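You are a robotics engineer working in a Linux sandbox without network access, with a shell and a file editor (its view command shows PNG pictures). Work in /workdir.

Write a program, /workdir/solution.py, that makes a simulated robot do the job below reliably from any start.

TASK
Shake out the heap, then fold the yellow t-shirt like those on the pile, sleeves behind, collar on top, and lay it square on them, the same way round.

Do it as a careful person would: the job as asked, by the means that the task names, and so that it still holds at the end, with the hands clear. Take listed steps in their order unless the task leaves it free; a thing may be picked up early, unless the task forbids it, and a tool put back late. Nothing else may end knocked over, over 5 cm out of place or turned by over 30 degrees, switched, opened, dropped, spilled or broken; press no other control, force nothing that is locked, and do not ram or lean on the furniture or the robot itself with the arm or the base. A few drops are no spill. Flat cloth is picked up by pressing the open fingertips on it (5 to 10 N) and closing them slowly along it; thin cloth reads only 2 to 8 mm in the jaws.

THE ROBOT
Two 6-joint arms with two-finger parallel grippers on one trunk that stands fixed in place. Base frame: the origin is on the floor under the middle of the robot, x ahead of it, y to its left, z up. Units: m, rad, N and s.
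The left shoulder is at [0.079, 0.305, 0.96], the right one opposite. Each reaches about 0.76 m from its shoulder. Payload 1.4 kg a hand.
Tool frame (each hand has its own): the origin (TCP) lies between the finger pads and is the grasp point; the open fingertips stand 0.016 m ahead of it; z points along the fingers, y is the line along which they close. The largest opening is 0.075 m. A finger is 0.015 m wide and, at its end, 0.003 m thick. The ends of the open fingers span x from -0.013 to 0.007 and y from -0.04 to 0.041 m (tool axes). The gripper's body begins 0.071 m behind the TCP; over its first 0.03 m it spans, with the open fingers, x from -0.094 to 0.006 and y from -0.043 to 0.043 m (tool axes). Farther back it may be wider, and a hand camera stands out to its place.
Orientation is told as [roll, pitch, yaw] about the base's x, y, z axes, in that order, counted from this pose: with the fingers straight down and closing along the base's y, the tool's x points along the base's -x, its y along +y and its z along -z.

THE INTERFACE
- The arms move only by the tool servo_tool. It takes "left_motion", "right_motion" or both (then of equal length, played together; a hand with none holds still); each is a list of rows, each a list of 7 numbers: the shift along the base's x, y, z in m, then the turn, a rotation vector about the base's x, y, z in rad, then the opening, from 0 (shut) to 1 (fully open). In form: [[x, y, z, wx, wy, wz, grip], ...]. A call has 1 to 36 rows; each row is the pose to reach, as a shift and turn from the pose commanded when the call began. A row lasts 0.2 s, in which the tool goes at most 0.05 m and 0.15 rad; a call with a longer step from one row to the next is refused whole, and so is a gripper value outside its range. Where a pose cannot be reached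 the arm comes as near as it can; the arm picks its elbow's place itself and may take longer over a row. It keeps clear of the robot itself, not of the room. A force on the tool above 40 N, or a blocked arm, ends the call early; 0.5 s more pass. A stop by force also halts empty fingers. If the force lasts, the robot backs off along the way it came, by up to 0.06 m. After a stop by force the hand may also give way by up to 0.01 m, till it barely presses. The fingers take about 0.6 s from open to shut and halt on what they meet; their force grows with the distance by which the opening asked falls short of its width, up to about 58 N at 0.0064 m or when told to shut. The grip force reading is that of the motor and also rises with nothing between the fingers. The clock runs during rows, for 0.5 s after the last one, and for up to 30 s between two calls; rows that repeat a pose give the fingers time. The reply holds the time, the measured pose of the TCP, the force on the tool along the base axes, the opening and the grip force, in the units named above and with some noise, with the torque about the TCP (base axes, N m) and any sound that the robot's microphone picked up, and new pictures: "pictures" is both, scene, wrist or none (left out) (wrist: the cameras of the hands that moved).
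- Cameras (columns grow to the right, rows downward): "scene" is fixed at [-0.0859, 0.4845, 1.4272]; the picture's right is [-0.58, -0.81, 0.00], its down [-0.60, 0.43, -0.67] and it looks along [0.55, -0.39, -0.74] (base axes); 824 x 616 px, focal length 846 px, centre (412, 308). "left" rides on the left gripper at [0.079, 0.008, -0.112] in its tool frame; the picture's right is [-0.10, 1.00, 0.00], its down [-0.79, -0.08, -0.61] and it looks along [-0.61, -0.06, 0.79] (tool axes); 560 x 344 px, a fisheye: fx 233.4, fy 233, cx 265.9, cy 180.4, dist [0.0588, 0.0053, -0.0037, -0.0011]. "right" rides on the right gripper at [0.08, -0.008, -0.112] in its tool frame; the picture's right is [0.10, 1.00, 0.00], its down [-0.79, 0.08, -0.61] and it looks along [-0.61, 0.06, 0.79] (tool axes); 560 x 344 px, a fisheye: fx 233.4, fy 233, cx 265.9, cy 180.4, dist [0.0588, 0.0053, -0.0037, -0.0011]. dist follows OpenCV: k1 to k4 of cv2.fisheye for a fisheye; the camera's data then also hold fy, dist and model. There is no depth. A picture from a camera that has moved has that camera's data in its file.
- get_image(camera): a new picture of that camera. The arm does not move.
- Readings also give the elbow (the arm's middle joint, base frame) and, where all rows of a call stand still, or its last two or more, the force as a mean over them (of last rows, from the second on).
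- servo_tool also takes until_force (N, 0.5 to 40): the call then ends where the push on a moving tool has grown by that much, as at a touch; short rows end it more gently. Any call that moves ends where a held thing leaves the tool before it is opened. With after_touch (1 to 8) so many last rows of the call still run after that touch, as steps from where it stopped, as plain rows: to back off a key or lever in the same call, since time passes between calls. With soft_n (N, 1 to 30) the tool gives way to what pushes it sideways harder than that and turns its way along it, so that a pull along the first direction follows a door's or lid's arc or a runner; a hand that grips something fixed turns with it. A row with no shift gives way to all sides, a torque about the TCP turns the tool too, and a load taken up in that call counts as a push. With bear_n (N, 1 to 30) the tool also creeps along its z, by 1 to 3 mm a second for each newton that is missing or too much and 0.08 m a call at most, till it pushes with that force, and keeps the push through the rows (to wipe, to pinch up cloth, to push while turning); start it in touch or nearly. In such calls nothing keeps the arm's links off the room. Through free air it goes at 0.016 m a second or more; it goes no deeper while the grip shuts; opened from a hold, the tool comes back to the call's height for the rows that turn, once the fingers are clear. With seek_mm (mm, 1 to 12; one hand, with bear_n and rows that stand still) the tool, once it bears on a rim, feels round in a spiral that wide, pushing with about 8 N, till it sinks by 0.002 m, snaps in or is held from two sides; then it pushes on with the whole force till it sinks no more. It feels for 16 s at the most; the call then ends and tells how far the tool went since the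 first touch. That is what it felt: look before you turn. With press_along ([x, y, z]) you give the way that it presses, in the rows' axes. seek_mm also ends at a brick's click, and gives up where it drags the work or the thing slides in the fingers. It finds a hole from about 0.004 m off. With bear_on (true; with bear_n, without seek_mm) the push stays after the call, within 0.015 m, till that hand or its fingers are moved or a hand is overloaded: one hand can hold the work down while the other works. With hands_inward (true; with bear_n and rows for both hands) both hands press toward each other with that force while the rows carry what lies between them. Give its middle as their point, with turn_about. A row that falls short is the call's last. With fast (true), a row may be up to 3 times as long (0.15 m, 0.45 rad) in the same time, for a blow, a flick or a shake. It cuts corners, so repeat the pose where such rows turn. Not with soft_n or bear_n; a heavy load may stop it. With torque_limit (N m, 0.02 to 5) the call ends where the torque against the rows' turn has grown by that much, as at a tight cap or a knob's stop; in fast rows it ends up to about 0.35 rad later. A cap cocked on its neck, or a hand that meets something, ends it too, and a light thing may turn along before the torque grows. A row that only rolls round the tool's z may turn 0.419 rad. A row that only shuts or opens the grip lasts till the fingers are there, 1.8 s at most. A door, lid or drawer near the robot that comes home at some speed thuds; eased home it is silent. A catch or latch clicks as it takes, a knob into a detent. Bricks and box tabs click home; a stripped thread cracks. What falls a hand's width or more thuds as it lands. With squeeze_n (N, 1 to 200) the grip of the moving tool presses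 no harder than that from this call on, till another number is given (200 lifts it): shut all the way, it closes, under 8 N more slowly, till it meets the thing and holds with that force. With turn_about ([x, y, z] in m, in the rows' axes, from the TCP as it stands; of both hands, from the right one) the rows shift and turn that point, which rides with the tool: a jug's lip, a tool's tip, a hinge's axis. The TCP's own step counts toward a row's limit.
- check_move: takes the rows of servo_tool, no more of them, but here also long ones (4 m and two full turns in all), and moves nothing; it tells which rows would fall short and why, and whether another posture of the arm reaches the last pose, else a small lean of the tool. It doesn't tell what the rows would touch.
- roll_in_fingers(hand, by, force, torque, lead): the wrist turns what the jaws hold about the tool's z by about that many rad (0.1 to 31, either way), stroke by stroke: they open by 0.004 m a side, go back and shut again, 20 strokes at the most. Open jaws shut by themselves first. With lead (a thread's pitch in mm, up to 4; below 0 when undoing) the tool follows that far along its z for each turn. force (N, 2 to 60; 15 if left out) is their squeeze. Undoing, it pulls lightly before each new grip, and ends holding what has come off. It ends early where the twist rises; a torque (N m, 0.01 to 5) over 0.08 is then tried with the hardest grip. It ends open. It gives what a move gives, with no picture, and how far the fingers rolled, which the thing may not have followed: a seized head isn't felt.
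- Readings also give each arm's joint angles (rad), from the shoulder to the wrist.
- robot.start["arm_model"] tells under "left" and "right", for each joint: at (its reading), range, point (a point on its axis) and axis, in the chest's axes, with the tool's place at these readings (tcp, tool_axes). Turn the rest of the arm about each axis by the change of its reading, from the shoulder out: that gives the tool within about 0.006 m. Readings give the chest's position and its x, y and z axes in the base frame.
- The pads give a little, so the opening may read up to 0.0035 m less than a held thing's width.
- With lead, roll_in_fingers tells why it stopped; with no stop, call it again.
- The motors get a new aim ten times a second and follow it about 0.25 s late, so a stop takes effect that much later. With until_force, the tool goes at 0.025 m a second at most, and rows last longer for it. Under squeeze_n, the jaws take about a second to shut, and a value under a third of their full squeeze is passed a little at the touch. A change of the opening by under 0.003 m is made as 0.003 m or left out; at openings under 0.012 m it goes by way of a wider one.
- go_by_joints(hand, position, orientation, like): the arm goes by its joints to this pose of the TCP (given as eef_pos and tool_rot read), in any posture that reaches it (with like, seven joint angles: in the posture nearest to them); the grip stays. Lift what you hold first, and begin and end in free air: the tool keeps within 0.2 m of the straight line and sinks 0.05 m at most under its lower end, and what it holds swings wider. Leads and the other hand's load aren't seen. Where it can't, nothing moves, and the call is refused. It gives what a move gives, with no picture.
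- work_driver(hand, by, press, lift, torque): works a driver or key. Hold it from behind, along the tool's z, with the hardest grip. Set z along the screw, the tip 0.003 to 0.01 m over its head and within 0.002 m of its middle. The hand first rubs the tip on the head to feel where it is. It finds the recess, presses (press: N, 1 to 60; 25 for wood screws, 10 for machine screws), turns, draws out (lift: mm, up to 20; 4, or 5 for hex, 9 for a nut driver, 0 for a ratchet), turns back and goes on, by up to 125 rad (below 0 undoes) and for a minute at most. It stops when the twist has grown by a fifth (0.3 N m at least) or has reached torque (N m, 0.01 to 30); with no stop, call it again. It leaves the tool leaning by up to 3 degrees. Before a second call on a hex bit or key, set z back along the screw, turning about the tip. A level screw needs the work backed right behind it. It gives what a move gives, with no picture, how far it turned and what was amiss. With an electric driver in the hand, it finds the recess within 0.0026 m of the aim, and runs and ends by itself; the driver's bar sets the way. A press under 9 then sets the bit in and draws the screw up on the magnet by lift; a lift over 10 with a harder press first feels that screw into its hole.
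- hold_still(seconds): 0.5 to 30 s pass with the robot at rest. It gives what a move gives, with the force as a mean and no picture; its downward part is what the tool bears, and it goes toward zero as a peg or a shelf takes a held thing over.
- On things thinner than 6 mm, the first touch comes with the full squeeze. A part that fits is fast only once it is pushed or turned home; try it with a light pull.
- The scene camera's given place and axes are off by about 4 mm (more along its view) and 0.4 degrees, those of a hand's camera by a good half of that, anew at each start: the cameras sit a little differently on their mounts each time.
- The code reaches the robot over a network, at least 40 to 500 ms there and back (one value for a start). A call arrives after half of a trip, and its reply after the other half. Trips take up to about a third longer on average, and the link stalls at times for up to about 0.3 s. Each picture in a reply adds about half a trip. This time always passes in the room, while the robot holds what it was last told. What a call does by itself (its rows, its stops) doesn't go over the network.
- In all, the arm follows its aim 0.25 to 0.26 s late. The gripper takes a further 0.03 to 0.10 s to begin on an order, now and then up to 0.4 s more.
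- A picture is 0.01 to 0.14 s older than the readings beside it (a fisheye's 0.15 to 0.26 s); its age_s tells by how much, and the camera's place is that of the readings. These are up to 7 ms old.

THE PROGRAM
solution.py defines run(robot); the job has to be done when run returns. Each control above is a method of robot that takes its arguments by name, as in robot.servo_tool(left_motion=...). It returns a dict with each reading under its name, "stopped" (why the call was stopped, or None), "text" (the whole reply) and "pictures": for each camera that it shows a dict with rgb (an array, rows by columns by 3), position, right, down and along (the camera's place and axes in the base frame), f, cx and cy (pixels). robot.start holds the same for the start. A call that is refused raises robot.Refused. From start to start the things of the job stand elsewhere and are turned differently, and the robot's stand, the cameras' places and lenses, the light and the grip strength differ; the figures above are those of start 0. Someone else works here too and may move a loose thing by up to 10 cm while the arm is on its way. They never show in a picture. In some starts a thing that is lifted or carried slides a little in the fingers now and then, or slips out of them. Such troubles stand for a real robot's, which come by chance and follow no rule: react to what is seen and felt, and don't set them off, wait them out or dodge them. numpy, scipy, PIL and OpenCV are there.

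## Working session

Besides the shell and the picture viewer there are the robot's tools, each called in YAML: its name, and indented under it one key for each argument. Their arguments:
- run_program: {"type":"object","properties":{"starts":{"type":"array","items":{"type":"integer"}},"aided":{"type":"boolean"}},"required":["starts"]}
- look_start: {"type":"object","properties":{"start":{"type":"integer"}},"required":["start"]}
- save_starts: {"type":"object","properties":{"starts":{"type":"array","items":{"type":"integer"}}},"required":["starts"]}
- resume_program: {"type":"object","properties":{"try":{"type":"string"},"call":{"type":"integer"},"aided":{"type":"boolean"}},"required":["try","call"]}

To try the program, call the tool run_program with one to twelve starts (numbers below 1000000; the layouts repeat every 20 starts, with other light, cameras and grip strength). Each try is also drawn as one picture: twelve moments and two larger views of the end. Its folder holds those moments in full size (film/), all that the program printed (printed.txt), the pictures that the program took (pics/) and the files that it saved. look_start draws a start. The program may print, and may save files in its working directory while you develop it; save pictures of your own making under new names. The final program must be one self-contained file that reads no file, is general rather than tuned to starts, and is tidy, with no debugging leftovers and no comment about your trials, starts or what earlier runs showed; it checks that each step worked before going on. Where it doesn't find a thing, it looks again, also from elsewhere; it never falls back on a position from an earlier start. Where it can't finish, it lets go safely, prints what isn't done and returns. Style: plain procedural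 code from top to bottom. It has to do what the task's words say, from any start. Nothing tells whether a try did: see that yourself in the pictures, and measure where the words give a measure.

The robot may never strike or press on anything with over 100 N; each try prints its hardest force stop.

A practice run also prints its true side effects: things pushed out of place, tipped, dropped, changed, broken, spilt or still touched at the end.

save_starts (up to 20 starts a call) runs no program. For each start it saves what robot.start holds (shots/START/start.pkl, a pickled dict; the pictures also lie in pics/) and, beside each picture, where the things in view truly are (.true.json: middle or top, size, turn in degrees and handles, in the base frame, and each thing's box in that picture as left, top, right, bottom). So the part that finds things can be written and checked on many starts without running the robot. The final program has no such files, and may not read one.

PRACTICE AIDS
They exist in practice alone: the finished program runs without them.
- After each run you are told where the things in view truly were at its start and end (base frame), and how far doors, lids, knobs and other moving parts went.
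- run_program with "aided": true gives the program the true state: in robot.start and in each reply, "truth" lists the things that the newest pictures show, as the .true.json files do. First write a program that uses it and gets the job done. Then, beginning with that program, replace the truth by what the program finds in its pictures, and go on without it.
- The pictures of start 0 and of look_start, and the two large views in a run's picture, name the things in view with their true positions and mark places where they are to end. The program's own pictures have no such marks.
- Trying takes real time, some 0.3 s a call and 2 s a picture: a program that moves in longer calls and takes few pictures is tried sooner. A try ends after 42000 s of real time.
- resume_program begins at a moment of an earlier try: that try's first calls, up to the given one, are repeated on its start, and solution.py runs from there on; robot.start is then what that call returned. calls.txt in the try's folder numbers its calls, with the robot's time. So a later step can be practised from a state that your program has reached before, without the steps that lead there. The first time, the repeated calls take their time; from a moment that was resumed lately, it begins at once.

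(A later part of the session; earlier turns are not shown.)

```bash
cd /workdir/dev; cat m4.py
```

```text
# ---------------------------------------------------------------- shaking out

def lean_for(grasps):
    """How far the hands must lean toward each other to take the grasps without the arms meeting; or None."""
    across = unit(grasps["left"][0] - grasps["right"][0])
    for lean, gap in ((0.15, 0.05), (0.35, 0.045), (0.55, 0.035)):
        found = {h: stance(h, edge + 0.01 * heading(azimuth(h, edge)), way, 0.025, -lean * side * across)
                 for (h, (edge, way)), side in zip(grasps.items(), (1, -1))}
        if not all(found.values()):
            return None
        log("   room", lean, clearance({h: pose[:2] for h, pose in found.items()}))  #DEV
        if clearance({h: pose[:2] for h, pose in found.items()}) > gap:
            return lean
    return None


def share_out(*pair):
    """Gives each of two grasps to the hand on its side; or None if the hands cannot take them."""
    grasps = dict(zip(HANDS, sorted(pair, key=lambda grasp: -grasp[0][1])))
    return grasps if lean_for(grasps) else None


def nearest(tips, xy):
    return min(tips, key=lambda tip: norm(tip[0] - xy))[:2]


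def lay_by_tip(view, tips, held, tried):
    """Hangs the shirt from one tip and draws it out in a strip, which has its farthest corner for its other end."""
    held = np.array(held if held else [view["outline"].mean(0)])

    def cost(tip):
        edge, _, blunt = tip
        awkward = abs(norm(edge - BASE["left"][:2]) - 0.38) > 0.17
        return blunt - 0.5 * norm(held - edge).min() + 0.2 * awkward + sum(norm(xy - edge) < 0.04 for xy in tried)

    grasp = next(((edge, way) for edge, way, _ in sorted(tips, key=cost) if stance("left", edge, way, 0.033)), None)
    if not grasp:
        raise Trouble("the shirt is out of reach")
    tried.append(grasp[0])
    pinch(view, {"left": grasp}, 0.033, doubt=0.02)
    tried.clear()
    way = lay({"left": np.array([0.42, 0.6, 1.34])}, {"left": np.array([0.42, 0.07])})
    held = [fingertips("left")[:2]]
    release(["left"], 0.015 * way)
    return held


def take_pair(view, grasps, ends, bite=0.022):
    """Pinches with both hands, their wrists set against the turn that they will make on the way to the ends."""
    turn = wrap(bearing(ends["left"] - ends["right"]) - bearing(grasps["left"][0] - grasps["right"][0]))
    rolls = {h: (azimuth(h, ends[h]) - azimuth(h, grasps[h][0]) - turn) / 2 for h in HANDS}
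    pinch(view, grasps, bite, lean_for(grasps), rolls)
    return norm(fingertips("left") - fingertips("right"))


def lay_by_pair(view, grasps, end):
    """Hangs the shirt from two tips and lays it away from the robot, so that what hung down lies near."""
    top, end = np.array([0.26, 0.3, 1.21]), np.array(end)
    span = min(take_pair(view, grasps, both(end, 1.31, 0.45), 0.028) - 0.005, 0.46)
    way = lay(both(top, 1.31, span), both(end, 1.31, span))
    held = [fingertips(h)[:2] for h in HANDS]
    release(HANDS, 0.015 * way)
    return held


def lay_by_hem(view, grasps):
    """Hangs the shirt from its hem and lays it flat toward the robot."""
    top, end, span = np.array([0.659, 0.139, 1.23]), np.array([0.276, 0.296]), SHIRT_WIDTH - 0.035
    span = min(take_pair(view, grasps, both(end, 1.18, span)) + 0.04, span)
    way = lay(both(top, 1.18, span), both(end, 1.18, span))
    held = [fingertips(h)[:2] for h in HANDS]
    release(HANDS, 0.015 * way)
    return held


def change_hands(view, grasps):
    """Lays the hem down so that each hand can take the corner that the other one had."""
    top, end, span = np.array([0.33, 0.43, 1.2]), np.array([0.39, 0.3]), SHIRT_WIDTH - 0.035
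    span = min(take_pair(view, grasps, both(end, 1.05, span)) + 0.02, span)
    way = lay(both(top, 1.1, span), both(end, 1.05, span))
    pivot = fingertips("right")[:2]
    release(["right"], 0.015 * way)
    play(parking())
    arc = [at(pivot + (span - 0.01) * heading(a), TABLE_Z + 0.035) for a in np.linspace(1.05, -0.8, 7)[1:]]
    carry({"left": (arc[:-1], pose_at("left", arc[-1], turned_yaw("left", arc[-1], -1.85)))}, 0.035)
    held = [pivot, fingertips("left")[:2]]
    release(["left"], 0.015 * unit(arc[-1] - arc[-2])[:2])
    return held


def edge_near(view, xy, way):
    """A grasp on the edge that lies just behind xy."""
    u, w = local(view["outline"], (xy - 0.02 * way, way)).T
    return view["outline"][np.argmin(np.hypot(2 * u, w))], way


def lies_flat(view, frame, tries):
    patch = view["patch"]
    body = share(patch, frame, (-0.14, 0.14), (0.008, 0.36))
    corner = min(share(patch, frame, (s * 0.125, s * 0.145), (0.005, 0.025)) for s in (1, -1))
    length = min(ends_at(view, frame, s * 0.075)[1] for s in (1, -1))
    sleeve = min(share(patch, frame, (s * 0.165, s * 0.215), (0.22, 0.42)) for s in (1, -1))
    log("FLAT? body %.3f corner %.2f length %.3f sleeve %.2f" % (body, corner, length, sleeve), frame)  #DEV
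    return body > 0.99 and corner > 0.7 and length > SHIRT_LENGTH - 0.03 and sleeve > (0.08 if tries < 3 else 0.02)


def choose_pair(tips, held, last):
    """Grasps at the two ends of a strip; or at the point that hung lowest and the held tip farthest from it."""
    if last == "tip":
        far = max(tips, key=lambda tip: norm(tip[0] - held[0]))[:2]
        near = nearest(tips, held[0])
        log("   strip", norm(far[0] - near[0]))  #DEV
        return share_out(far, near) if norm(far[0] - near[0]) > 0.43 else None
    depths = [abs(local(tip[0], (held[0], unit(held[1] - held[0])))[0]) for tip in tips]
    peak = tips[np.argmax(depths)][:2]
    far = nearest(tips, max(held, key=lambda xy: norm(xy - peak[0])))
    log("   peak", max(depths), peak, far)  #DEV
    return share_out(peak, far) if max(depths) > 0.17 else None


def shake_out():
    """Lifts, shakes and lays the shirt until it lies flat on its front, hem near. Gives the view and the hem's frame."""
    moves, held, tried = [], [], []
    for _ in range(25):
        if S["reply"]["t"] > S["limit"]: raise SystemError("time cap")  #DEV
        last, hems = moves[-1] if moves else None, sum(move not in ("tip", "pair") for move in moves)
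        try:
            view = overview("after_%s" % last, TABLE_Z + (0.004 if last == "hem" else 0.008))
            tips = find_tips(view)
            hem = find_hem(view, tips, [np.mean(held, 0)] if last in ("hem", "change") else [])
            printed = print_of(view, view["yellow"])[1]
            log("STATE", last, "hem", hem, "print", printed)  #DEV
            grasps, move = None, "hem"
            if hem:
                frame, width = hem
                squared = square_up(view, frame, (1, -1))
                if last == "hem" and printed < 0.0003 and lies_flat(view, squared, hems):
                    return view, squared
                corners = [(world([u, ends_at(view, frame, u)[0]], frame), frame[1])
                           for u in (width / 2 - 0.02, 0.02 - width / 2)]
                grasps = share_out(*corners) if hems < 5 else None
                if grasps and last != "change" and (printed > 0.002) != (grasps["right"] is corners[0]):
                    move = "change"
            if not grasps and last == "change":
                grasps = share_out(*(edge_near(view, xy, left_of(unit(held[1] - held[0]))) for xy in held))
            if not grasps and (moves[-2:] == ["tip", "tip"] or last == "pair" and moves.count("pair") < 4):
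                grasps, move = choose_pair(tips, held, last), "pair"
            if not grasps:
                move, moves = "tip", moves if last == "tip" else []
                if hem and any(stance("left", *corner, 0.033) for corner in corners):
                    tips, moves = [(*corner, 0) for corner in corners], ["tip"]
            log("MOVE", move)  #DEV
            if move == "tip":
                held = lay_by_tip(view, tips, held, tried)
            elif move == "pair":
                held = lay_by_pair(view, grasps, (0.55, 0.187) if last == "tip" else (0.6, 0.21))
            else:
                held = lay_by_hem(view, grasps) if move == "hem" else change_hands(view, grasps)
            moves.append(move)
        except Trouble as trouble:
            print("While shaking out:", trouble)
            log("TROUBLE", trouble)  #DEV
            let_go()
            moves += ["failed"] * 2
    raise Trouble("the shirt would not lie flat")


# ---------------------------------------------------------------- folding

def fold_in(view, frame, side, point, to_along, crease):
    """Turns a point of the shirt's edge over onto its back, so that the side comes to the width of the pile."""
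    inward = -side * left_of(frame[1])
    bite = pinch(view, {"left": (world(point, frame), inward)})
    move = max(2 * (abs(point[0]) - bite - crease), 0.06) * inward + (to_along - point[1]) * frame[1]
    steps = [(norm(move) * (1 - math.cos(a)) / 2, 0.4 * norm(move) * math.sin(a) + 0.016 * a / np.pi)
             for a in np.linspace(0, np.pi, 7)[1:]]
    turn_over(["left"], unit(move), steps, 0.6, 0.03)
    release(["left"], 0.01 * inward)


def fold_side(view, frame, side):
    """Folds one side onto the back: the hem's corner, the sleeve, then whatever still sticks out."""
    flat = (view, frame)
    level = np.clip(outermost(view, frame, side, (0.22, 0.44))[1], 0.29, 0.35)
    for _ in range(6):
        corner, sleeve, widest = (outermost(view, frame, side, along) for along in ((0.012, 0.035), (0.2, 0.44), (0.02, 0.44)))
        log("WIDTHS", side, np.array([side * outermost(view, frame, side, (w - 0.01, w + 0.01))[0] for w in (0.025, 0.1, 0.2, 0.3, 0.37)]), "corner", corner, "sleeve", sleeve, "widest", widest)  #DEV
        if side * corner[0] > 0.125:
            point, to_along, crease = np.array([corner[0], 0.028]), 0.043, 0.093
            log("MOVE corner", side, point)  #DEV
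        elif side * sleeve[0] > 0.16:
            point, to_along, crease = sleeve, level + 0.01, 0.087 + 0.005 * side
            log("MOVE sleeve", side, point)  #DEV
        elif side * widest[0] > 0.125:
            point, to_along, crease = widest, widest[1], 0.083
            log("MOVE tuck", side, point)  #DEV
        else:
            return view, frame
        try:
            fold_in(view, frame, side, point, to_along, crease)
        except Trouble as trouble:
            print("While folding a side:", trouble)
            log("TROUBLE", trouble)  #DEV
            let_go()
        view = overview("side")
        frame = follow(*flat, view, side)
        S["frame"] = frame  #DEV
    raise Trouble("a side would not stay folded")


def near_corners(view, frame):
    """Grasps for both hands at the near end of the narrow shirt."""
    start = ends_at(view, frame, 0)[0]
    sides = np.array([outermost(view, frame, s, (start, start + 0.05))[0] for s in (1, -1)])
    half = np.clip((sides[0] - sides[1]) / 2 - 0.02, 0.068, 0.08)
    return {h: (world([u, ends_at(view, frame, u)[0]], frame), frame[1])
            for h, u in zip(HANDS, sides.mean() + np.array([half, -half]))}


def fold_in_half(view, frame):
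    """Folds the hem onto the shoulders. Lifting it first draws the shirt nearer."""
    log("MOVE half")  #DEV
    length = np.mean([np.ptp(ends_at(view, frame, u)) for u in (0.06, -0.06)])
    far = 0.309 + 1.2 * np.clip(length - 0.42, -0.02, 0.02)
    log("LENGTH", length, far)  #DEV
    pinch(view, near_corners(view, frame), 0.026, lean=0.3)
    steps = [(part * far, height) for part, height in ((0, 0.18), (0.32, 0.175), (0.65, 0.15), (0.87, 0.085), (1, 0.025))]
    turn_over(HANDS, frame[1], steps, 0.3, 0.04)
    release(HANDS, 0.01 * frame[1])
    view = overview("half", TABLE_Z + 0.015)
    places = local(view["outline"], frame)
    size = np.ptp(places, axis=0)
    log("HALF", size, places.min(0), places.max(0))  #DEV
    if np.any(np.abs(size - [FOLDED_WIDTH, FOLDED_LENGTH]) > 0.06):
        raise Trouble("the fold came out askew")
    return view, (world(places.min(0) + [size[0] / 2, 0], frame), frame[1]), size


def turn_face_up(view, frame):
    """Lifts the folded shirt by its fold and lays it down on its other side."""
    log("MOVE flip")  #DEV
    pinch(view, near_corners(view, frame), 0.03, lean=0.3, doubt=0.02)
    now = {h: measured(h) for h in HANDS}
    across = (now["left"][0] - now["right"][0])[:2]
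    up, down = {}, {}
    for h, side in zip(HANDS, (1, -1)):
        y = 0.22 + side * (norm(across) / 2 + 0.002)
        yaw = split(now[h][1])[0] + np.pi / 2 - bearing(across)
        up[h] = ([now[h][0] + at(0.05 * frame[1], 0.13), now[h][0] + at(0.03 * frame[1], 0.23)],
                 pose_at(h, np.array([0.25, y, 0.985]), yaw, (0, -0.3 * side)))
        down[h] = ([np.array([0.34, y, 0.915]), np.array([0.46, y, 0.805])], pose_at(h, np.array([0.51, y, 0.772]), yaw, (-0.4, -0.3 * side)))
    carry(up, 0.04)
    carry(down, 0.03)
    release(HANDS, (0.01, 0), 0.03, (0.035, 0))


# ---------------------------------------------------------------- stacking

def pile_in(cam):
    return find_folded(read_view([cam], PILE_Z - 0.01), "pale")


def find_pile():
    """Finds the pile from above, then measures its place from close by. Gives the picture from above."""
    for spin in (1.7, 2.1, 1.3, 0.9, 1.7):
        cam = look(spin, "pile")
        pile = pile_in(cam)
        if pile and abs(spin - spin_for(pile[0])) > 0.3:
            cam = look(spin_for(pile[0]), "pile")
            pile = pile_in(cam)
        if not pile:
            continue
        hover = pose_at("left", at(pile[0] - 0.04 * pile[1], PILE_Z + 0.08), bearing(pile[1]) + np.pi / 2)
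        play({"left": swing("left", hover, 0.1)}, rest=2)
        close = colours(from_above(picture("left", "pileclose"), PILE_Z - 0.008))
        score, S["pile"] = fit_folded((close["pale"] | close["blue"]) * 1.0 - close["wood"], [pile], 0.04)
        log("PILE", pile, "close", S["pile"], score, "true", S.get("true pile"))  #DEV
        if score > 0.3:
            return cam
    raise Trouble("the pile is not to be seen")


def tow_path(start, way, pile):
    """The fingers' path and heading that bring the shirt, trailing behind them, round and straight onto the pile."""
    trail, count = 0.12, 70
    first = bearing(way)
    last = first + 2 + wrap(bearing(-pile[1]) - first - 2)
    goal = pile[0] - 0.1 * pile[1]

    def unroll(x):
        angles = np.interp(np.linspace(0, 1, count), np.linspace(0, 1, len(x) + 1), [first, *x[1:], last])
        ways = heading(angles)
        tail = start - trail * way + (np.cumsum(ways, 0) - way) * x[0] / (count - 1)
        return tail + trail * ways, angles, np.linspace(x[0], 0, count)

    def faults(x):
        path, angles, left = unroll(x)
        flank = path - 0.05 * heading(angles) + 0.11 * left_of(heading(angles))
        return np.concatenate([
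            200 * (path[-1] - goal), [x[0]],
            0.3 * np.diff(angles) / math.sqrt(x[0] / count),
            (angles - last) * np.interp(left, [0.08, 0.18, 0.28], [5, 1, 0]),
            40 * np.maximum(norm(path - BASE["left"][:2]) - 0.63, 0),
            20 * np.maximum(0.03 - off_pile(flank, pile), 0) * np.interp(left, [0.25, 0.35], [0, 1])])

    guess = [1.3 * norm(goal - start) + 0.1, *np.linspace(first, last, 16)[1:-1]]
    return unroll(least_squares(faults, guess, bounds=([0.02] + [-np.inf] * 14, np.inf)).x)


def tow(way, pile):
    """Draws the held shirt over the table to the pile's collar, and its front high over the pile's edge.

    The hand bears most of the weight there, or the shirt would drag the pile along.
    """
    path, angles, left = tow_path(fingertips("left")[:2], way, pile)
    heights = np.interp(off_pile(path, pile), [0, 0.025, 0.06, 0.1], [TOW_Z, TOW_Z - 0.015, 0.795, TABLE_Z + 0.015])
    poses = [S["origin"]["left"]]
    yaws = split(poses[0][1])[0] + angles - angles[0]
    for xy, yaw, z in list(zip(path, yaws, heights))[1:max(2, np.sum(left > 0.15))]:
        p, R = pose_at("left", at(xy, z + 0.016), yaw, 0.7 * split(poses[-1][1])[1])
        poses.append((p - 0.016 * (UP + R[:, 2]), R))
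    move_held(into_rows({"left": poses}, 0, 0.03), rest=1)


def side_error(pile, width):
    """How far the trailing shirt lies to the left of the pile, by their right edges, which are under the camera."""
    close = colours(from_above(picture("left", "towing"), PILE_Z))
    tip = local(fingertips("left")[:2], pile)[1]

    def reach(colour, along):
        strip = np.stack(np.meshgrid(np.arange(-0.135, -0.04, 0.001), np.linspace(*along, 30)), -1)
        cloth = sample(close[colour], world(strip, pile)) > 0.5
        return np.median(np.where(cloth, -strip[..., 0], 0).max(1))

    below, above = reach("pale", (-0.085, tip - 0.04)), reach("yellow", (tip + 0.02, tip + 0.1))
    log("EDGES", below, above, local(fingertips("left")[:2], pile))  #DEV
    if abs(below - FOLDED_WIDTH / 2) > 0.025:
        below = FOLDED_WIDTH / 2
    return np.clip(below - above + (width - FOLDED_WIDTH) / 2 - 0.006, -0.03, 0.03) if above else 0.0


def set_down(pile, size, bite):
    """Draws the shirt's tail steeply up the pile's edge, so that it does not drag, and lowers the shirt about it."""
    across = local(fingertips("left")[:2], pile)[0] / 2 - side_error(pile, size[0])
    length = (FOLDED_LENGTH + size[1]) / 2 + 0.022 - bite
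    arc = [(length - slack) * heading(angle) for slack, angle in ((0.06, 0.8), (0.014, 0.76), (0.011, 0.56), (0.006, 0.35), (-0.002, 0.15))]
    places = [at(world([across, FOLDED_LENGTH / 2 - gone], pile), PILE_Z + height + 0.016) for gone, height in arc]
    yaw = split(measured("left")[1])[0]
    while not allowed("left", places[-1], posed(yaw, (0, 0))) and norm(places[-1] - places[-2]) > 0.02:
        places[-1] = places[-1] + 0.002 * at(pile[1], 0.5)
    for place in places[:-1] * S.get("steps", 0):  #DEV
        carry({"left": ([], pose_at("left", place, yaw, slack=0))}, 0.03)  #DEV
        snap("left", "towing"); snap("scene", "towing")  #DEV
    if S.get("steps"): places = places[-1:]  #DEV
    carry({"left": (places[:-1], pose_at("left", places[-1], yaw, slack=0))}, 0.03)
    snap("left", "laid")  #DEV
    beyond = places[-1] - at(0.03 * pile[1], 0)
    release(["left"], opening=0.025, sweep=-0.025 * pile[1] * allowed("left", beyond, posed(yaw, (0, 0))))


def stack(size):
    """Draws the folded shirt by its fold onto the pile and checks how it lies there."""
    above = find_pile()
    place, collar, spin = np.array([0.43, 0.22]), np.pi, 0.0
    for _ in range(4):
        view = overview("flipped", ground(place) + 0.015, spin)
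        folded = find_folded(view, "yellow", collar + np.arange(-1, 1.01, 0.1))
        if not folded:
            raise Trouble("the folded shirt does not show its front")
        pile = pile_in(above)
        log("CHECK", local(view["outline"], folded).min(0), local(view["outline"], folded).max(0))  #DEV
        log("FINAL", local(folded[0], pile), wrap(bearing(folded[1]) - bearing(pile[1])), S.get("truth"), S.get("true pile"))  #DEV
        if norm(folded[0] - pile[0]) < 0.04:
            return np.abs([f(local(view["outline"], pile), 0) for f in (np.min, np.max)]) - np.array([FOLDED_WIDTH, FOLDED_LENGTH]) / 2
        log("MOVE tow")  #DEV
        edge = world([0, ends_at(view, folded, 0)[0]], folded)
        roll = wrap(bearing(folded[1]) + np.pi / 2 - azimuth("left", edge))
        try:
            bite = pinch(view, {"left": (edge, folded[1])}, 0.052, rolls={"left": roll}, doubt=0.02)
            snap("left", "pinched")  #DEV
            tow(-folded[1], S["pile"])
            snap("scene", "towing")  #DEV
            set_down(S["pile"], size, bite)
        except Trouble as trouble:
            print("While stacking:", trouble)
            log("TROUBLE", trouble)  #DEV
            let_go()
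        snap("left", "released")  #DEV
        snap("scene", "released")  #DEV
        collar = split(measured("left")[1])[0] - np.pi / 2
        place = fingertips("left")[:2] + 0.1 * heading(collar)
        spin = spin_for(pile[0] if norm(place - pile[0]) < 0.1 else place)
    raise Trouble("the folded shirt would not go onto the pile")


def run(robot):
    S.update(robot=robot, reply=robot.start, grip={h: 1.0 for h in HANDS}, pile=None,
             weight=np.eye(3) / 0.05 ** 2, evidence=np.zeros(3))
    S["origin"] = {h: measured(h) for h in HANDS}
    S["limit"] = 350  #DEV
    for _ in range(1):
        try:
            view, frame = shake_out()
            for side in (1, -1):
                view, frame = fold_side(view, frame, side)
            view, frame, size = fold_in_half(view, frame)
            turn_face_up(view, frame)
            gaps = stack(size)
            log("GAPS", gaps)  #DEV
            return
        except Trouble as trouble:
            print("Starting over:", trouble)
            log("TROUBLE", trouble)  #DEV
            let_go()
        except Exception as e:  #DEV
            import traceback  #DEV
            log(traceback.format_exc())  #DEV
            print(repr(e))  #DEV
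            return  #DEV
    print("The shirt is not folded and stacked.")
```

```bash
cd /workdir; ls runs | tail -20; cat dev/stages.py; cat dev/final.py; cat dev/ed.py; cat dev/t_dry.py
```

```text
027_start30
027_start31
027_start32
027_start34
027_start37
027_start39
028_start25
028_start28
028_start29
028_start32
028_start33
028_start35
028_start36
028_start38
028_start40
028_start41
028_start42
028_start43
029_start40
030_start41
"""stages.py runs... -> flat, sides done, half, flipped, final for each run (rows)"""
import sys; sys.path.insert(0,'/workdir/dev')
from lib2 import *
import final
m=final.m; ims=[]; names=[]
def rect(cam,turn,fr,z,hu,hw,step):
    pts=m.world(np.stack(np.meshgrid(-np.arange(-hu,hu,step),-np.arange(-hw,hw,step)),-1),fr)
    P=(np.dstack([pts,np.full(pts.shape[:2],z)])-cam['tcp'])@m.rot(cam['axes']@turn)+cam['tcp']
    pix=m.project(cam,P).astype(np.float32)
    return np.ascontiguousarray(cv2.remap(cam['rgb'],pix[...,0],pix[...,1],cv2.INTER_CUBIC)[...,::-1]), (lambda q:(int((hu-q[0])/step),int((hw-q[1])/step)))
rows=[]
for r in sys.argv[1:]:
    g=lambda t:sorted(glob.glob(r+'/shot_*_left_%s.pkl'%t))
    if not g('half'): continue
    row=[]; step=0.0015
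    dh=shot(g('half')[-1]); fr=dh['frame']; mid=(m.world([0,0.21],fr),fr[1])
    sides=g('side')
    for f,z,hu in ((g('after_hem')[-1],0.744,0.27),(sides[-1],0.75,0.16),(g('half')[-1],0.755,0.16)):
        d=shot(f); im,P=rect(cam_of(m,d),d['eps'],mid,z,hu,0.24,step)
        cv2.rectangle(im,P((0.0945,0.215)),P((-0.0945,-0.21)),(0,0,255),1); row.append(im)
    for k,f in enumerate(g('flipped')[:2]):
        d=shot(f); cam=cam_of(m,d)
        if k==0: fo=m.find_folded(m.read_view([cam],0.755),'yellow',np.pi+np.arange(-1,1.01,0.1)); fo=(fo[0],np.array([-1.,0]))
        else: fo=m.find_folded(m.read_view([cam_of(m,shot(g('pile')[-1]))],m.PILE_Z-0.01),'pale'); cam=cam_of(m,d)
        im,P=rect(cam,d['eps'],fo,(0.755,0.79)[k],0.16,0.24,step); cv2.rectangle(im,P((0.0945,0.1145)),P((-0.0945,-0.1145)),(0,0,255),1); row.append(im)
    while len(row)<5: row.append(np.zeros_like(row[1]))
    row=np.hstack(row); cv2.putText(row,r.split('/')[-1],(4,14),0,0.5,(0,0,255),1); rows.append(row)
cv2.imwrite('/workdir/view/a.png',np.vstack(rows))
"""final.py cols runs... -> last lookout view in the believed pile frame, pile outline red, +2.5 cm orange"""
import sys; sys.path.insert(0,'/workdir/dev')
from lib2 import *
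m=load('m1','m2',quiet=True); ims=[]; names=[]
def rect(cam,turn,fr,z,half=0.17,step=0.0008):
    st=np.arange(-half,half,step); pts=m.world(np.stack(np.meshgrid(-st,-st),-1),fr)
    P=(np.dstack([pts,np.full(pts.shape[:2],z)])-cam['tcp'])@m.rot(cam['axes']@turn)+cam['tcp']
    pix=m.project(cam,P).astype(np.float32)
    return np.ascontiguousarray(cv2.remap(cam['rgb'],pix[...,0],pix[...,1],cv2.INTER_CUBIC)[...,::-1]), (lambda q:(int((half-q[0])/step),int((half-q[1])/step)))
if __name__=='__main__':
  for r in sys.argv[2:]:
    fs=sorted(glob.glob(r+'/shot_*_flipped.pkl')); ps=sorted(glob.glob(r+'/shot_*_left_pile.pkl'))
    if len(fs)<2: continue
    d=shot(fs[-1]); dp=shot(ps[-1]); cp=cam_of(m,dp); cam=cam_of(m,d)
    pile=m.find_folded(m.read_view([cp],m.PILE_Z-0.01),'pale')
    im,P=rect(cam,d['eps'],pile,0.79)
    cv2.rectangle(im,P((0.0945,0.1145)),P((-0.0945,-0.1145)),(0,0,255),1); cv2.rectangle(im,P((0.1195,0.1395)),P((-0.1195,-0.1395)),(255,0,0),1)
    ims.append(im); names.append(r.split('/')[-1])
  cv2.imwrite('/workdir/view/a.png',mont(ims,int(sys.argv[1]),None,names))
def sub(p,a,b,n=1):
    p='/workdir/dev/%s.py'%p
    s=open(p).read(); assert s.count(a)>=1,(p,a); assert n==0 or s.count(a)==1,('many',p,a); open(p,'w').write(s.replace(a,b))
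def between(p,a,b,new):
    p='/workdir/dev/%s.py'%p
    s=open(p).read(); i=s.index(a); j=s.index(b,i+1) if b else len(s); open(p,'w').write(s[:i]+new+s[j:])
import sys; sys.path.insert(0,'/workdir/dev')
from fake2 import *
import time
m=setup(); r=begin(m)
def stage(s): print('==',s,'%.1f'%(time.time()-t0)); m.look(0)
t0=time.time(); r.verbose='-v' in sys.argv
stage('tip'); v=view_of(m,'007_start0/shot_*heap.pkl'); held=m.lay_by_tip(v,m.find_tips(v),[],[])
stage('ends'); g=m.share_out((np.array([0.42,0.55]),np.array([0,-1.])),(np.array([0.42,0.05]),np.array([0,1.]))); held=m.lay_by_pair(v,g,(0.55,0.187))
stage('peak'); v=view_of(m,'007_start10/shot_*first.pkl'); tips=m.find_tips(v); g=m.share_out(m.nearest(tips,[0.3,0.2]),m.nearest(tips,[0.63,0.5])); held=m.lay_by_pair(v,g,(0.6,0.21))
stage('hem'); v=view_of(m,'007_start10/shot_*second.pkl'); fr,w=m.find_hem(v,m.find_tips(v),[]); c=[(m.world([u,m.ends_at(v,fr,u)[0]],fr),fr[1]) for u in (w/2-0.02,0.02-w/2)]
g=m.share_out(*c); m.lay_by_hem(v,g)
stage('change'); held=m.change_hands(v,g)
stage('hem2'); a=m.left_of(m.unit(held[1]-held[0])); g=m.share_out((held[0]-0.02*a,a),(held[1]-0.02*a,a)); print(g); m.lay_by_hem(v,g)
stage('sleeve'); v=view_of(m,'009_start10/shot_*laid.pkl'); fr=m.square_up(v,m.find_hem(v,m.find_tips(v),[np.array([0.25,0.3])])[0],(1,-1)); m.log=print; print(m.lies_flat(v,fr,1)); m.log=lambda *a:None
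fr=(np.array([0.25,0.32]),m.heading(1.29-np.pi/2))
for s in (1,-1):
    stage('corner'); m.fold_in(v,fr,s,np.array([s*0.155,0.028]),0.043,0.087); stage('sleeve'); m.fold_in(v,fr,s,np.array([s*0.235,0.33]),0.34,0.0785)
stage('half'); nc=m.near_corners; m.near_corners=lambda v,fr:{h:(m.world([u,0],fr),fr[1]) for h,u in zip(m.HANDS,(0.075,-0.075))}
v2=view_of(m,'021_start21/shot_*half.pkl',0.755); m.overview=lambda *a:v2
m.fold_in_half(v,fr); stage('flip'); m.turn_face_up(v2,(m.world([0,0.16],fr),fr[1]))
v3=view_of(m,'014_start10/shot_*flipped.pkl',0.755); m.overview=lambda *a:v3
P=pickle.load(open('/tmp/piles.pkl','rb')); m.side_error=lambda *a:0.01
ims=[]
for k,t in P.items():
  for off in ((0,0),(0.012,-0.025)):
    pile=(np.array(t['centre'][:2])+off,m.heading(np.radians(t['yaw']+90))); m.S['pile']=pile; m.look(0)
    rel=m.release; m.release=lambda *a,**kw:(print('== stack',k,pile[0].round(3),m.fingertips('left').round(3),m.local(m.fingertips('left')[:2],pile).round(3),m.split(m.measured('left')[1])[1].round(2),'yaw err %.2f'%m.wrap(m.split(m.measured('left')[1])[0]-m.bearing(pile[1])-np.pi/2),kw['sweep']),rel(*a,**kw))
    m.pinch(v3,{'left':(np.array([0.555,0.25]),np.array([-1.,0]))},0.035,rolls={'left':-1.5}); path,ang,left=m.tow_path(m.fingertips('left')[:2],np.array([1.,0]),pile)
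    m.tow(np.array([1.,0]),pile); m.set_down(pile,np.array([0.19,0.225]),0.052); m.release=rel
    if off==(0,0):
        im=np.full((*m.GRID.shape[:2],3),255,np.uint8)
        for pts,col in ((path,(0,0,255)),(path-0.2*m.heading(ang),(0,160,0)),(path-0.1*m.heading(ang)+0.095*m.left_of(m.heading(ang)),(200,0,0)),(m.world(np.array([[1,1],[1,-1],[-1,-1],[-1,1],[1,1]])*[0.0945,0.1145],pile),(0,0,0)),(m.world([[0,-0.1],[0,0.3]],pile),(0,0,0))):
            cv2.polylines(im,[np.int32([px(q) for q in pts])],False,col,2)
        ims.append(crop(im,-0.2,0.8,0.1,1.0,0.55))
cv2.imwrite('/workdir/view/a.png',mont(ims,6,None,[str(k) for k in P]))
print(time.time()-t0)
```

```bash
cd /workdir; python3 dev/stages.py runs/028_start28 runs/028_start42 runs/028_start33 runs/028_start36 runs/028_start43 2>&1 | tail -20
```

```text
(no output)
```

View /workdir/view/a.png

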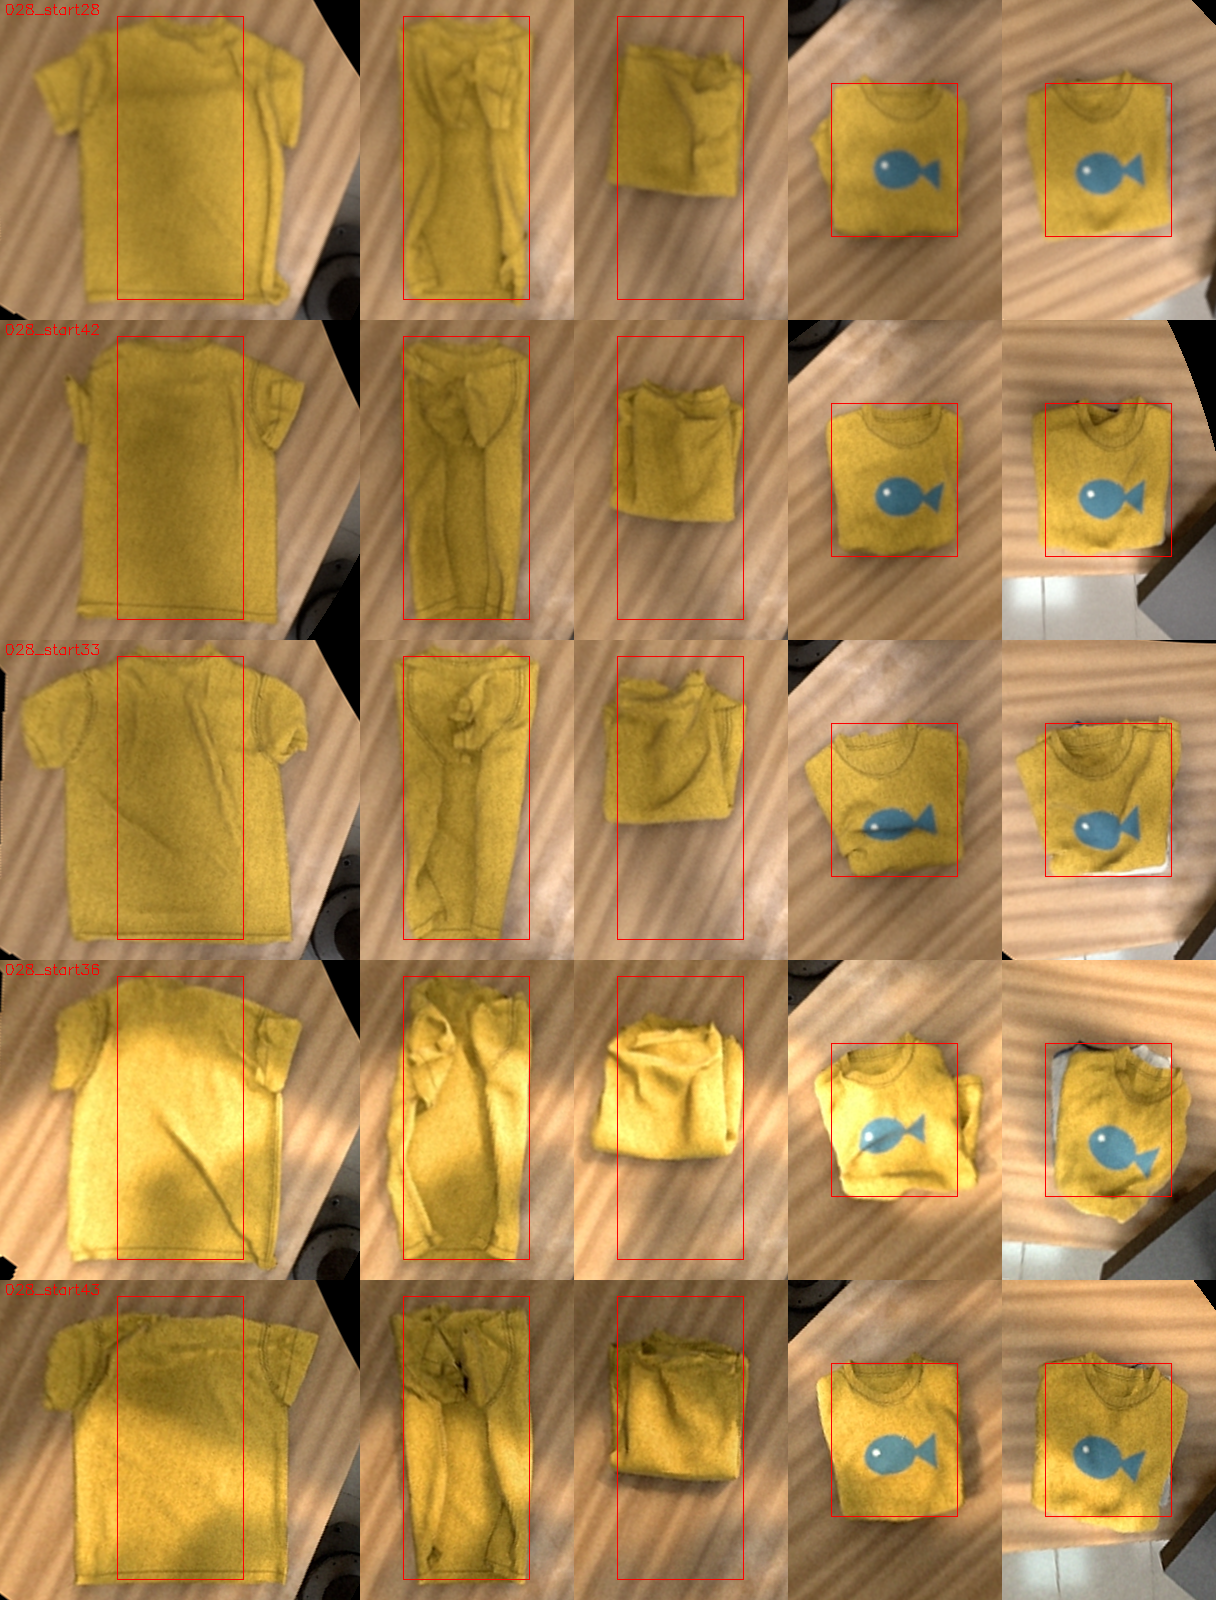

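```bash
cd /workdir; grep -l "meet the other" runs/02[1-8]*/log.txt; for f in $(grep -l "meet the other" runs/02[7-8]*/log.txt); do echo == $f; grep -B8 -A2 "meet the other" $f | cut -c1-260 | head -60; done
```

```text
runs/028_start29/log.txt
runs/028_start35/log.txt
runs/028_start42/log.txt
== runs/028_start29/log.txt
   hem? [0.558 0.276] [ 0.524 -0.014] score 0.20 body 0.98 straight 0.32 beside 0.74 width 0.292 seam -0.005
STATE pair hem None print 0.000444
   peak 0.2384867008305615 (array([0.3  , 0.178]), array([ 0.994, -0.106])) (array([0.63 , 0.382]), array([-0.982,  0.191]))
   room 0.15 0.106908990473635
MOVE pair
   room 0.15 0.106908990473635
PINCH left (array([0.63 , 0.382]), array([-0.982,  0.191])) (0.7527852357514279, array([0.343, 0.451])) r 0.561 opening 0.046
PINCH right (array([0.3  , 0.178]), array([ 0.994, -0.106])) (1.4775007434446774, array([0.117, 0.27 ])) r 0.535 opening 0.046
  t=202.2 (9s) left to [0.617 0.367 0.817] y0.8 [0.3 0.5] err [-0.002 -0.015  0.081] [ 0.002 -0.073  0.065] F [-7.4, -0.1, 0.1] open 0.0459  ['row 11 (row 11: the arm would meet the other arm; short by 0.034 m and 0.105 rad)'] 
  t=202.2 (9s) right to [0.303 0.176 0.817] y1.5 [0.1 0.3] err [-0.003 -0.001  0.029] [0.047 0.003 0.   ] F [1.1, 4.1, 2.7] open 0.0456   
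TROUBLE an arm fell short of its goal
== runs/028_start35/log.txt
STATE pair hem ((array([0.424, 0.072]), array([0.126, 0.992])), np.float64(0.28627259736132626)) print 0.0
   room 0.15 0.03811532056571756
   room 0.35 0.04521905689091801
MOVE hem
   room 0.15 0.03811532056571756
   room 0.35 0.04521905689091801
PINCH left (array([0.301, 0.085]), array([0.126, 0.992])) (-0.13240264720339165, array([0.15 , 0.071])) r 0.322 opening 0.040
PINCH right (array([0.546, 0.053]), array([0.126, 0.992])) (-0.15543225058807458, array([ 0.636, -0.002])) r 0.597 opening 0.040
  t=117.8 (9s) left to [0.3   0.085 0.817] y-0.1 [0.2 0.1] err [ 0.07  -0.     0.157] [-0.27  -0.136  0.565] F [-0.4, -0.2, -2.1] open 0.0398 stopped in row 12 (left hand): the arm was blocked (arm near the other arm); the commanded pose is now the measured on
  t=117.8 (9s) right to [0.541 0.054 0.817] y-0.2 [ 0.6 -0. ] err [-0.002 -0.003  0.005] [ 0.001 -0.001  0.008] F [-4.8, -3.7, -0.7] open 0.0398 stopped in row 12 (left hand): the arm was blocked (arm near the other arm); the commanded pose is now the measured
TROUBLE a move was stopped: stopped in row 12 (left hand): the arm was blocked (arm near the other arm); the commanded pose is now the measured one
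  t=119.8 (5s) right to [0.51  0.051 0.941] y-0.1 [0.6 0.1] err [ 0.002  0.001 -0.049] [-0.051 -0.001 -0.015] F [8.0, 7.8, 0.7] open 0.0348  ['row 7 (row 7: the arm would meet the other arm; short by 0.006 m and 0.0 rad)'] 
  t=122.9 (7s) left to [0.407 0.204 1.251] y1.7 [ 0.8 -0.2] err [0.001 0.001 0.002] [ 0.003 -0.005 -0.003] F [-3.0, -0.8, -5.2] open 0.0075   
  t=122.9 (7s) right to [ 0.38 -0.23  0.98] y0.3 [0. 0.] err [-0.002 -0.002  0.002] [ 0.003  0.001 -0.009] F [3.6, 0.1, 0.9] open 0.0075   
--
STATE failed hem ((array([0.424, 0.073]), array([0.119, 0.993])), np.float64(0.2860279706602136)) print 0.0
   room 0.15 0.03840769194536504
   room 0.35 0.04543134380356048
MOVE hem
   room 0.15 0.03840769194536504
   room 0.35 0.04543134380356048
PINCH left (array([0.302, 0.085]), array([0.119, 0.993])) (-0.12546577752556543, array([0.15 , 0.072])) r 0.322 opening 0.040
PINCH right (array([0.546, 0.054]), array([0.119, 0.993])) (-0.1484953809102484, array([0.636, 0.002])) r 0.598 opening 0.040
  t=126.4 (8s) left to [0.3   0.086 0.817] y-0.1 [0.1 0.1] err [0.079 0.002 0.171] [-0.305 -0.141  0.635] F [-0.7, -0.8, -2.2] open 0.0395 stopped in row 12 (left hand): the arm was blocked (arm near the other arm); the commanded pose is now the measured one [
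  t=126.4 (8s) right to [0.541 0.055 0.817] y-0.1 [0.6 0. ] err [-0.     0.002  0.011] [0.012 0.007 0.019] F [-1.9, -1.0, -2.3] open 0.0395 stopped in row 12 (left hand): the arm was blocked (arm near the other arm); the commanded pose is now the measured one 
TROUBLE a move was stopped: stopped in row 12 (left hand): the arm was blocked (arm near the other arm); the commanded pose is now the measured one
--
STATE failed hem ((array([0.424, 0.072]), array([0.126, 0.992])), np.float64(0.28627259736132626)) print 0.0
   room 0.15 0.03812256113467262
   room 0.35 0.04522410633706636
MOVE hem
   room 0.15 0.03812256113467262
   room 0.35 0.04522410633706636
PINCH left (array([0.302, 0.085]), array([0.126, 0.992])) (-0.13240264720339281, array([0.15 , 0.071])) r 0.322 opening 0.040
PINCH right (array([0.546, 0.053]), array([0.126, 0.992])) (-0.15543225058807436, array([ 0.636, -0.002])) r 0.597 opening 0.040
  t=135.3 (8s) left to [0.3   0.086 0.817] y-0.1 [0.2 0.1] err [0.074 0.    0.163] [-0.285 -0.133  0.591] F [-0.4, -0.3, -1.9] open 0.0403 stopped in row 12 (left hand): the arm was blocked (arm near the other arm); the commanded pose is now the measured one [
  t=135.3 (8s) right to [0.541 0.054 0.817] y-0.2 [ 0.6 -0. ] err [ 0.001 -0.001  0.006] [0.005 0.    0.017] F [3.9, 3.2, -1.6] open 0.04 stopped in row 12 (left hand): the arm was blocked (arm near the other arm); the commanded pose is now the measured one  
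TROUBLE a move was stopped: stopped in row 12 (left hand): the arm was blocked (arm near the other arm); the commanded pose is now the measured one
  t=137.5 (6s) right to [0.513 0.053 0.943] y-0.1 [0.6 0.1] err [-0.002 -0.    -0.033] [-0.031 -0.002 -0.01 ] F [2.5, 2.2, -3.1] open 0.0351  ['row 8 (row 8: the arm would meet the other arm; short by 0.03 m and 0.035 rad)'] 
  t=140.6 (6s) left to [0.407 0.204 1.251] y1.7 [ 0.8 -0.2] err [0.002 0.001 0.001] [ 0.003 -0.004  0.001] F [-1.2, -0.3, -4.0] open 0.0083   
  t=140.6 (6s) right to [ 0.38 -0.23  0.98] y0.3 [0. 0.] err [ 0.002 -0.     0.004] [-0.001  0.004 -0.005] F [4.7, 1.6, 1.5] open 0.0081   
== runs/028_start42/log.txt
   hem? [0.252 0.204] [0.37  0.458] score 0.33 body 0.87 straight 0.30 beside 0.10 width 0.280 seam -0.008
STATE pair hem None print 0.0
   peak 0.37302100822227613 (array([0.24 , 0.296]), array([ 0.907, -0.422])) (array([0.664, 0.366]), array([-0.879, -0.477]))
   room 0.15 0.05814259841913899
MOVE pair
   room 0.15 0.05814259841913899
PINCH left (array([0.664, 0.366]), array([-0.879, -0.477])) (-0.34413045906241746, array([ 0.559, -0.303])) r 0.589 opening 0.046
PINCH right (array([0.24 , 0.296]), array([ 0.907, -0.422])) (1.3647014083074733, array([0.223, 0.595])) r 0.613 opening 0.046
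  t=134.0 (7s) left to [0.644 0.377 0.817] y-0.3 [ 0.6 -0.3] err [-0.033 -0.057  0.154] [-0.154  0.081  0.422] F [-10.5, -1.9, -1.9] open 0.0463  ['row 12 (row 12: the arm would meet the other arm; short by 0.012 m and 0.052 rad)'] 
  t=134.0 (7s) right to [0.241 0.285 0.817] y1.4 [0.2 0.6] err [ 0.048 -0.04   0.062] [-0.059  0.024 -0.092] F [-4.0, -10.9, -0.9] open 0.0459  ['row 12 (row 12: the arm would meet the other arm; short by 0.017 m and 0.035 rad)'] 
TROUBLE an arm fell short of its goal
  t=137.7 (6s) left to [0.407 0.204 1.251] y1.7 [ 0.8 -0.2] err [ 0.002 -0.003  0.003] [ 0.012 -0.004 -0.01 ] F [1.1, 0.0, -2.7] open 0.0085   
```

```bash
cd /workdir; grep -h "room" runs/02[4-8]*/log.txt | awk '{printf "%s %.3f\n",$2,$3}' | sort -k1,1 -k2,2n | uniq | awk '{a[$1]=a[$1]" "$2} END{for(k in a) print k":"a[k]}'; for r in runs/028*; do echo $r $(grep -h "^MOVE\|^TROUBLE" $r/log.txt | awk '{ if ($1=="MOVE") printf "%s ",$2; else printf "[%s %s %s %s] ",$2,$3,$4,$5}'); done
```

```text
0.3341402630399073: 0.000
0.27471301436068907: 0.000
0.13321468601044437: 0.000
0.1108083500705801: 0.000
0.07499704127611005: 0.000
0.362462780805644: 0.000
0.3267671445519169: 0.000
0.12952843077486467: 0.000
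0.11824829831014821: 0.000
0.04853429436868944: 0.000
0.32744662272451475: 0.000
0.32038545156180503: 0.000
0.08430717351643255: 0.000
0.03095774733398074: 0.000
0.318208043254378: 0.000
0.2933486025312986: 0.000
0.28844849766204683: 0.000
0.2882316115221255: 0.000
0.13135789112964455: 0.000
0.12363058166508706: 0.000
0.11297420363695249: 0.000
0.08181217158036504: 0.000
0.3646297562317941: 0.000
0.12812232781943453: 0.000
0.12344868038724433: 0.000
0.10312873698694836: 0.000
0.2935199051838807: 0.000
0.15: 0.038 0.039 0.048 0.049 0.058 0.059 0.067 0.074 0.076 0.084 0.088 0.104 0.105 0.107 0.110 0.114 0.116 0.117 0.123 0.125 0.126 0.145 0.171 0.177 0.218 0.261 0.271 0.275 0.280 0.282 0.286 0.288 0.291 0.295 0.308 0.320 0.322 0.325 0.330 0.332 0.364 0.372 0.391 0.394 0.408
0.3594840063705963: 0.000
0.3233112156055308: 0.000
0.2909644873360492: 0.000
0.10714772728597248: 0.000
0.10000869350518858: 0.000
0.3561537617173531: 0.000
0.35: 0.045 0.048 0.064 0.077
0.31269431377061574: 0.000
0.3012833089238235: 0.000
0.2693469705608068: 0.000
0.148334255354569: 0.000
0.3375637342489707: 0.000
0.30293728009604004: 0.000
0.23228063309126615: 0.000
0.19552139275451133: 0.000
0.1107713143812162: 0.000
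0.10727760544130145: 0.000
0.16133564173910944: 0.000
0.11419234634616258: 0.000
0.10937482340956603: 0.000
0.09336884871083022: 0.000
0.38506630837163486: 0.000
0.3322674640097492: 0.000
0.284337276046676: 0.000
0.10926190238261801: 0.000
0.02133913149527534: 0.000
0.30910374741944735: 0.000
0.2958732639832842: 0.000
0.295645329698648: 0.000
0.2807121270600349: 0.000
0.13880712500151127: 0.000
0.10024075159234322: 0.000
0.08661450082600872: 0.000
0.10900190370813305: 0.000
runs/028_start25 tip tip hem change hem corner sleeve corner sleeve half flip tow
runs/028_start28 tip tip pair hem corner sleeve corner sleeve half flip tow
runs/028_start29 tip tip pair [the shirt slipped out] tip tip pair pair [an arm fell short] tip tip pair pair pair
runs/028_start32 tip tip pair pair hem corner [a move was stopped:] corner sleeve corner sleeve tuck half flip tow
runs/028_start33 tip [a move was stopped:] tip [the shirt slipped out] tip tip pair pair hem corner sleeve corner sleeve half flip tow
runs/028_start35 tip tip pair pair hem [a move was stopped:] hem [a move was stopped:] hem [a move was stopped:] tip pair pair pair pair hem change
runs/028_start36 tip tip pair pair hem corner sleeve corner sleeve half flip tow
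runs/028_start38 tip tip pair [the shirt slipped out] tip tip pair pair pair pair hem change
runs/028_start40 tip tip pair pair hem corner sleeve corner sleeve half flip tow
runs/028_start41 tip tip tip tip pair pair hem corner sleeve corner sleeve half flip tow
runs/028_start42 tip tip pair pair pair [an arm fell short] tip tip hem change hem corner sleeve corner sleeve half flip tow
runs/028_start43 tip tip pair pair hem change hem hem corner sleeve corner sleeve half flip tow
```

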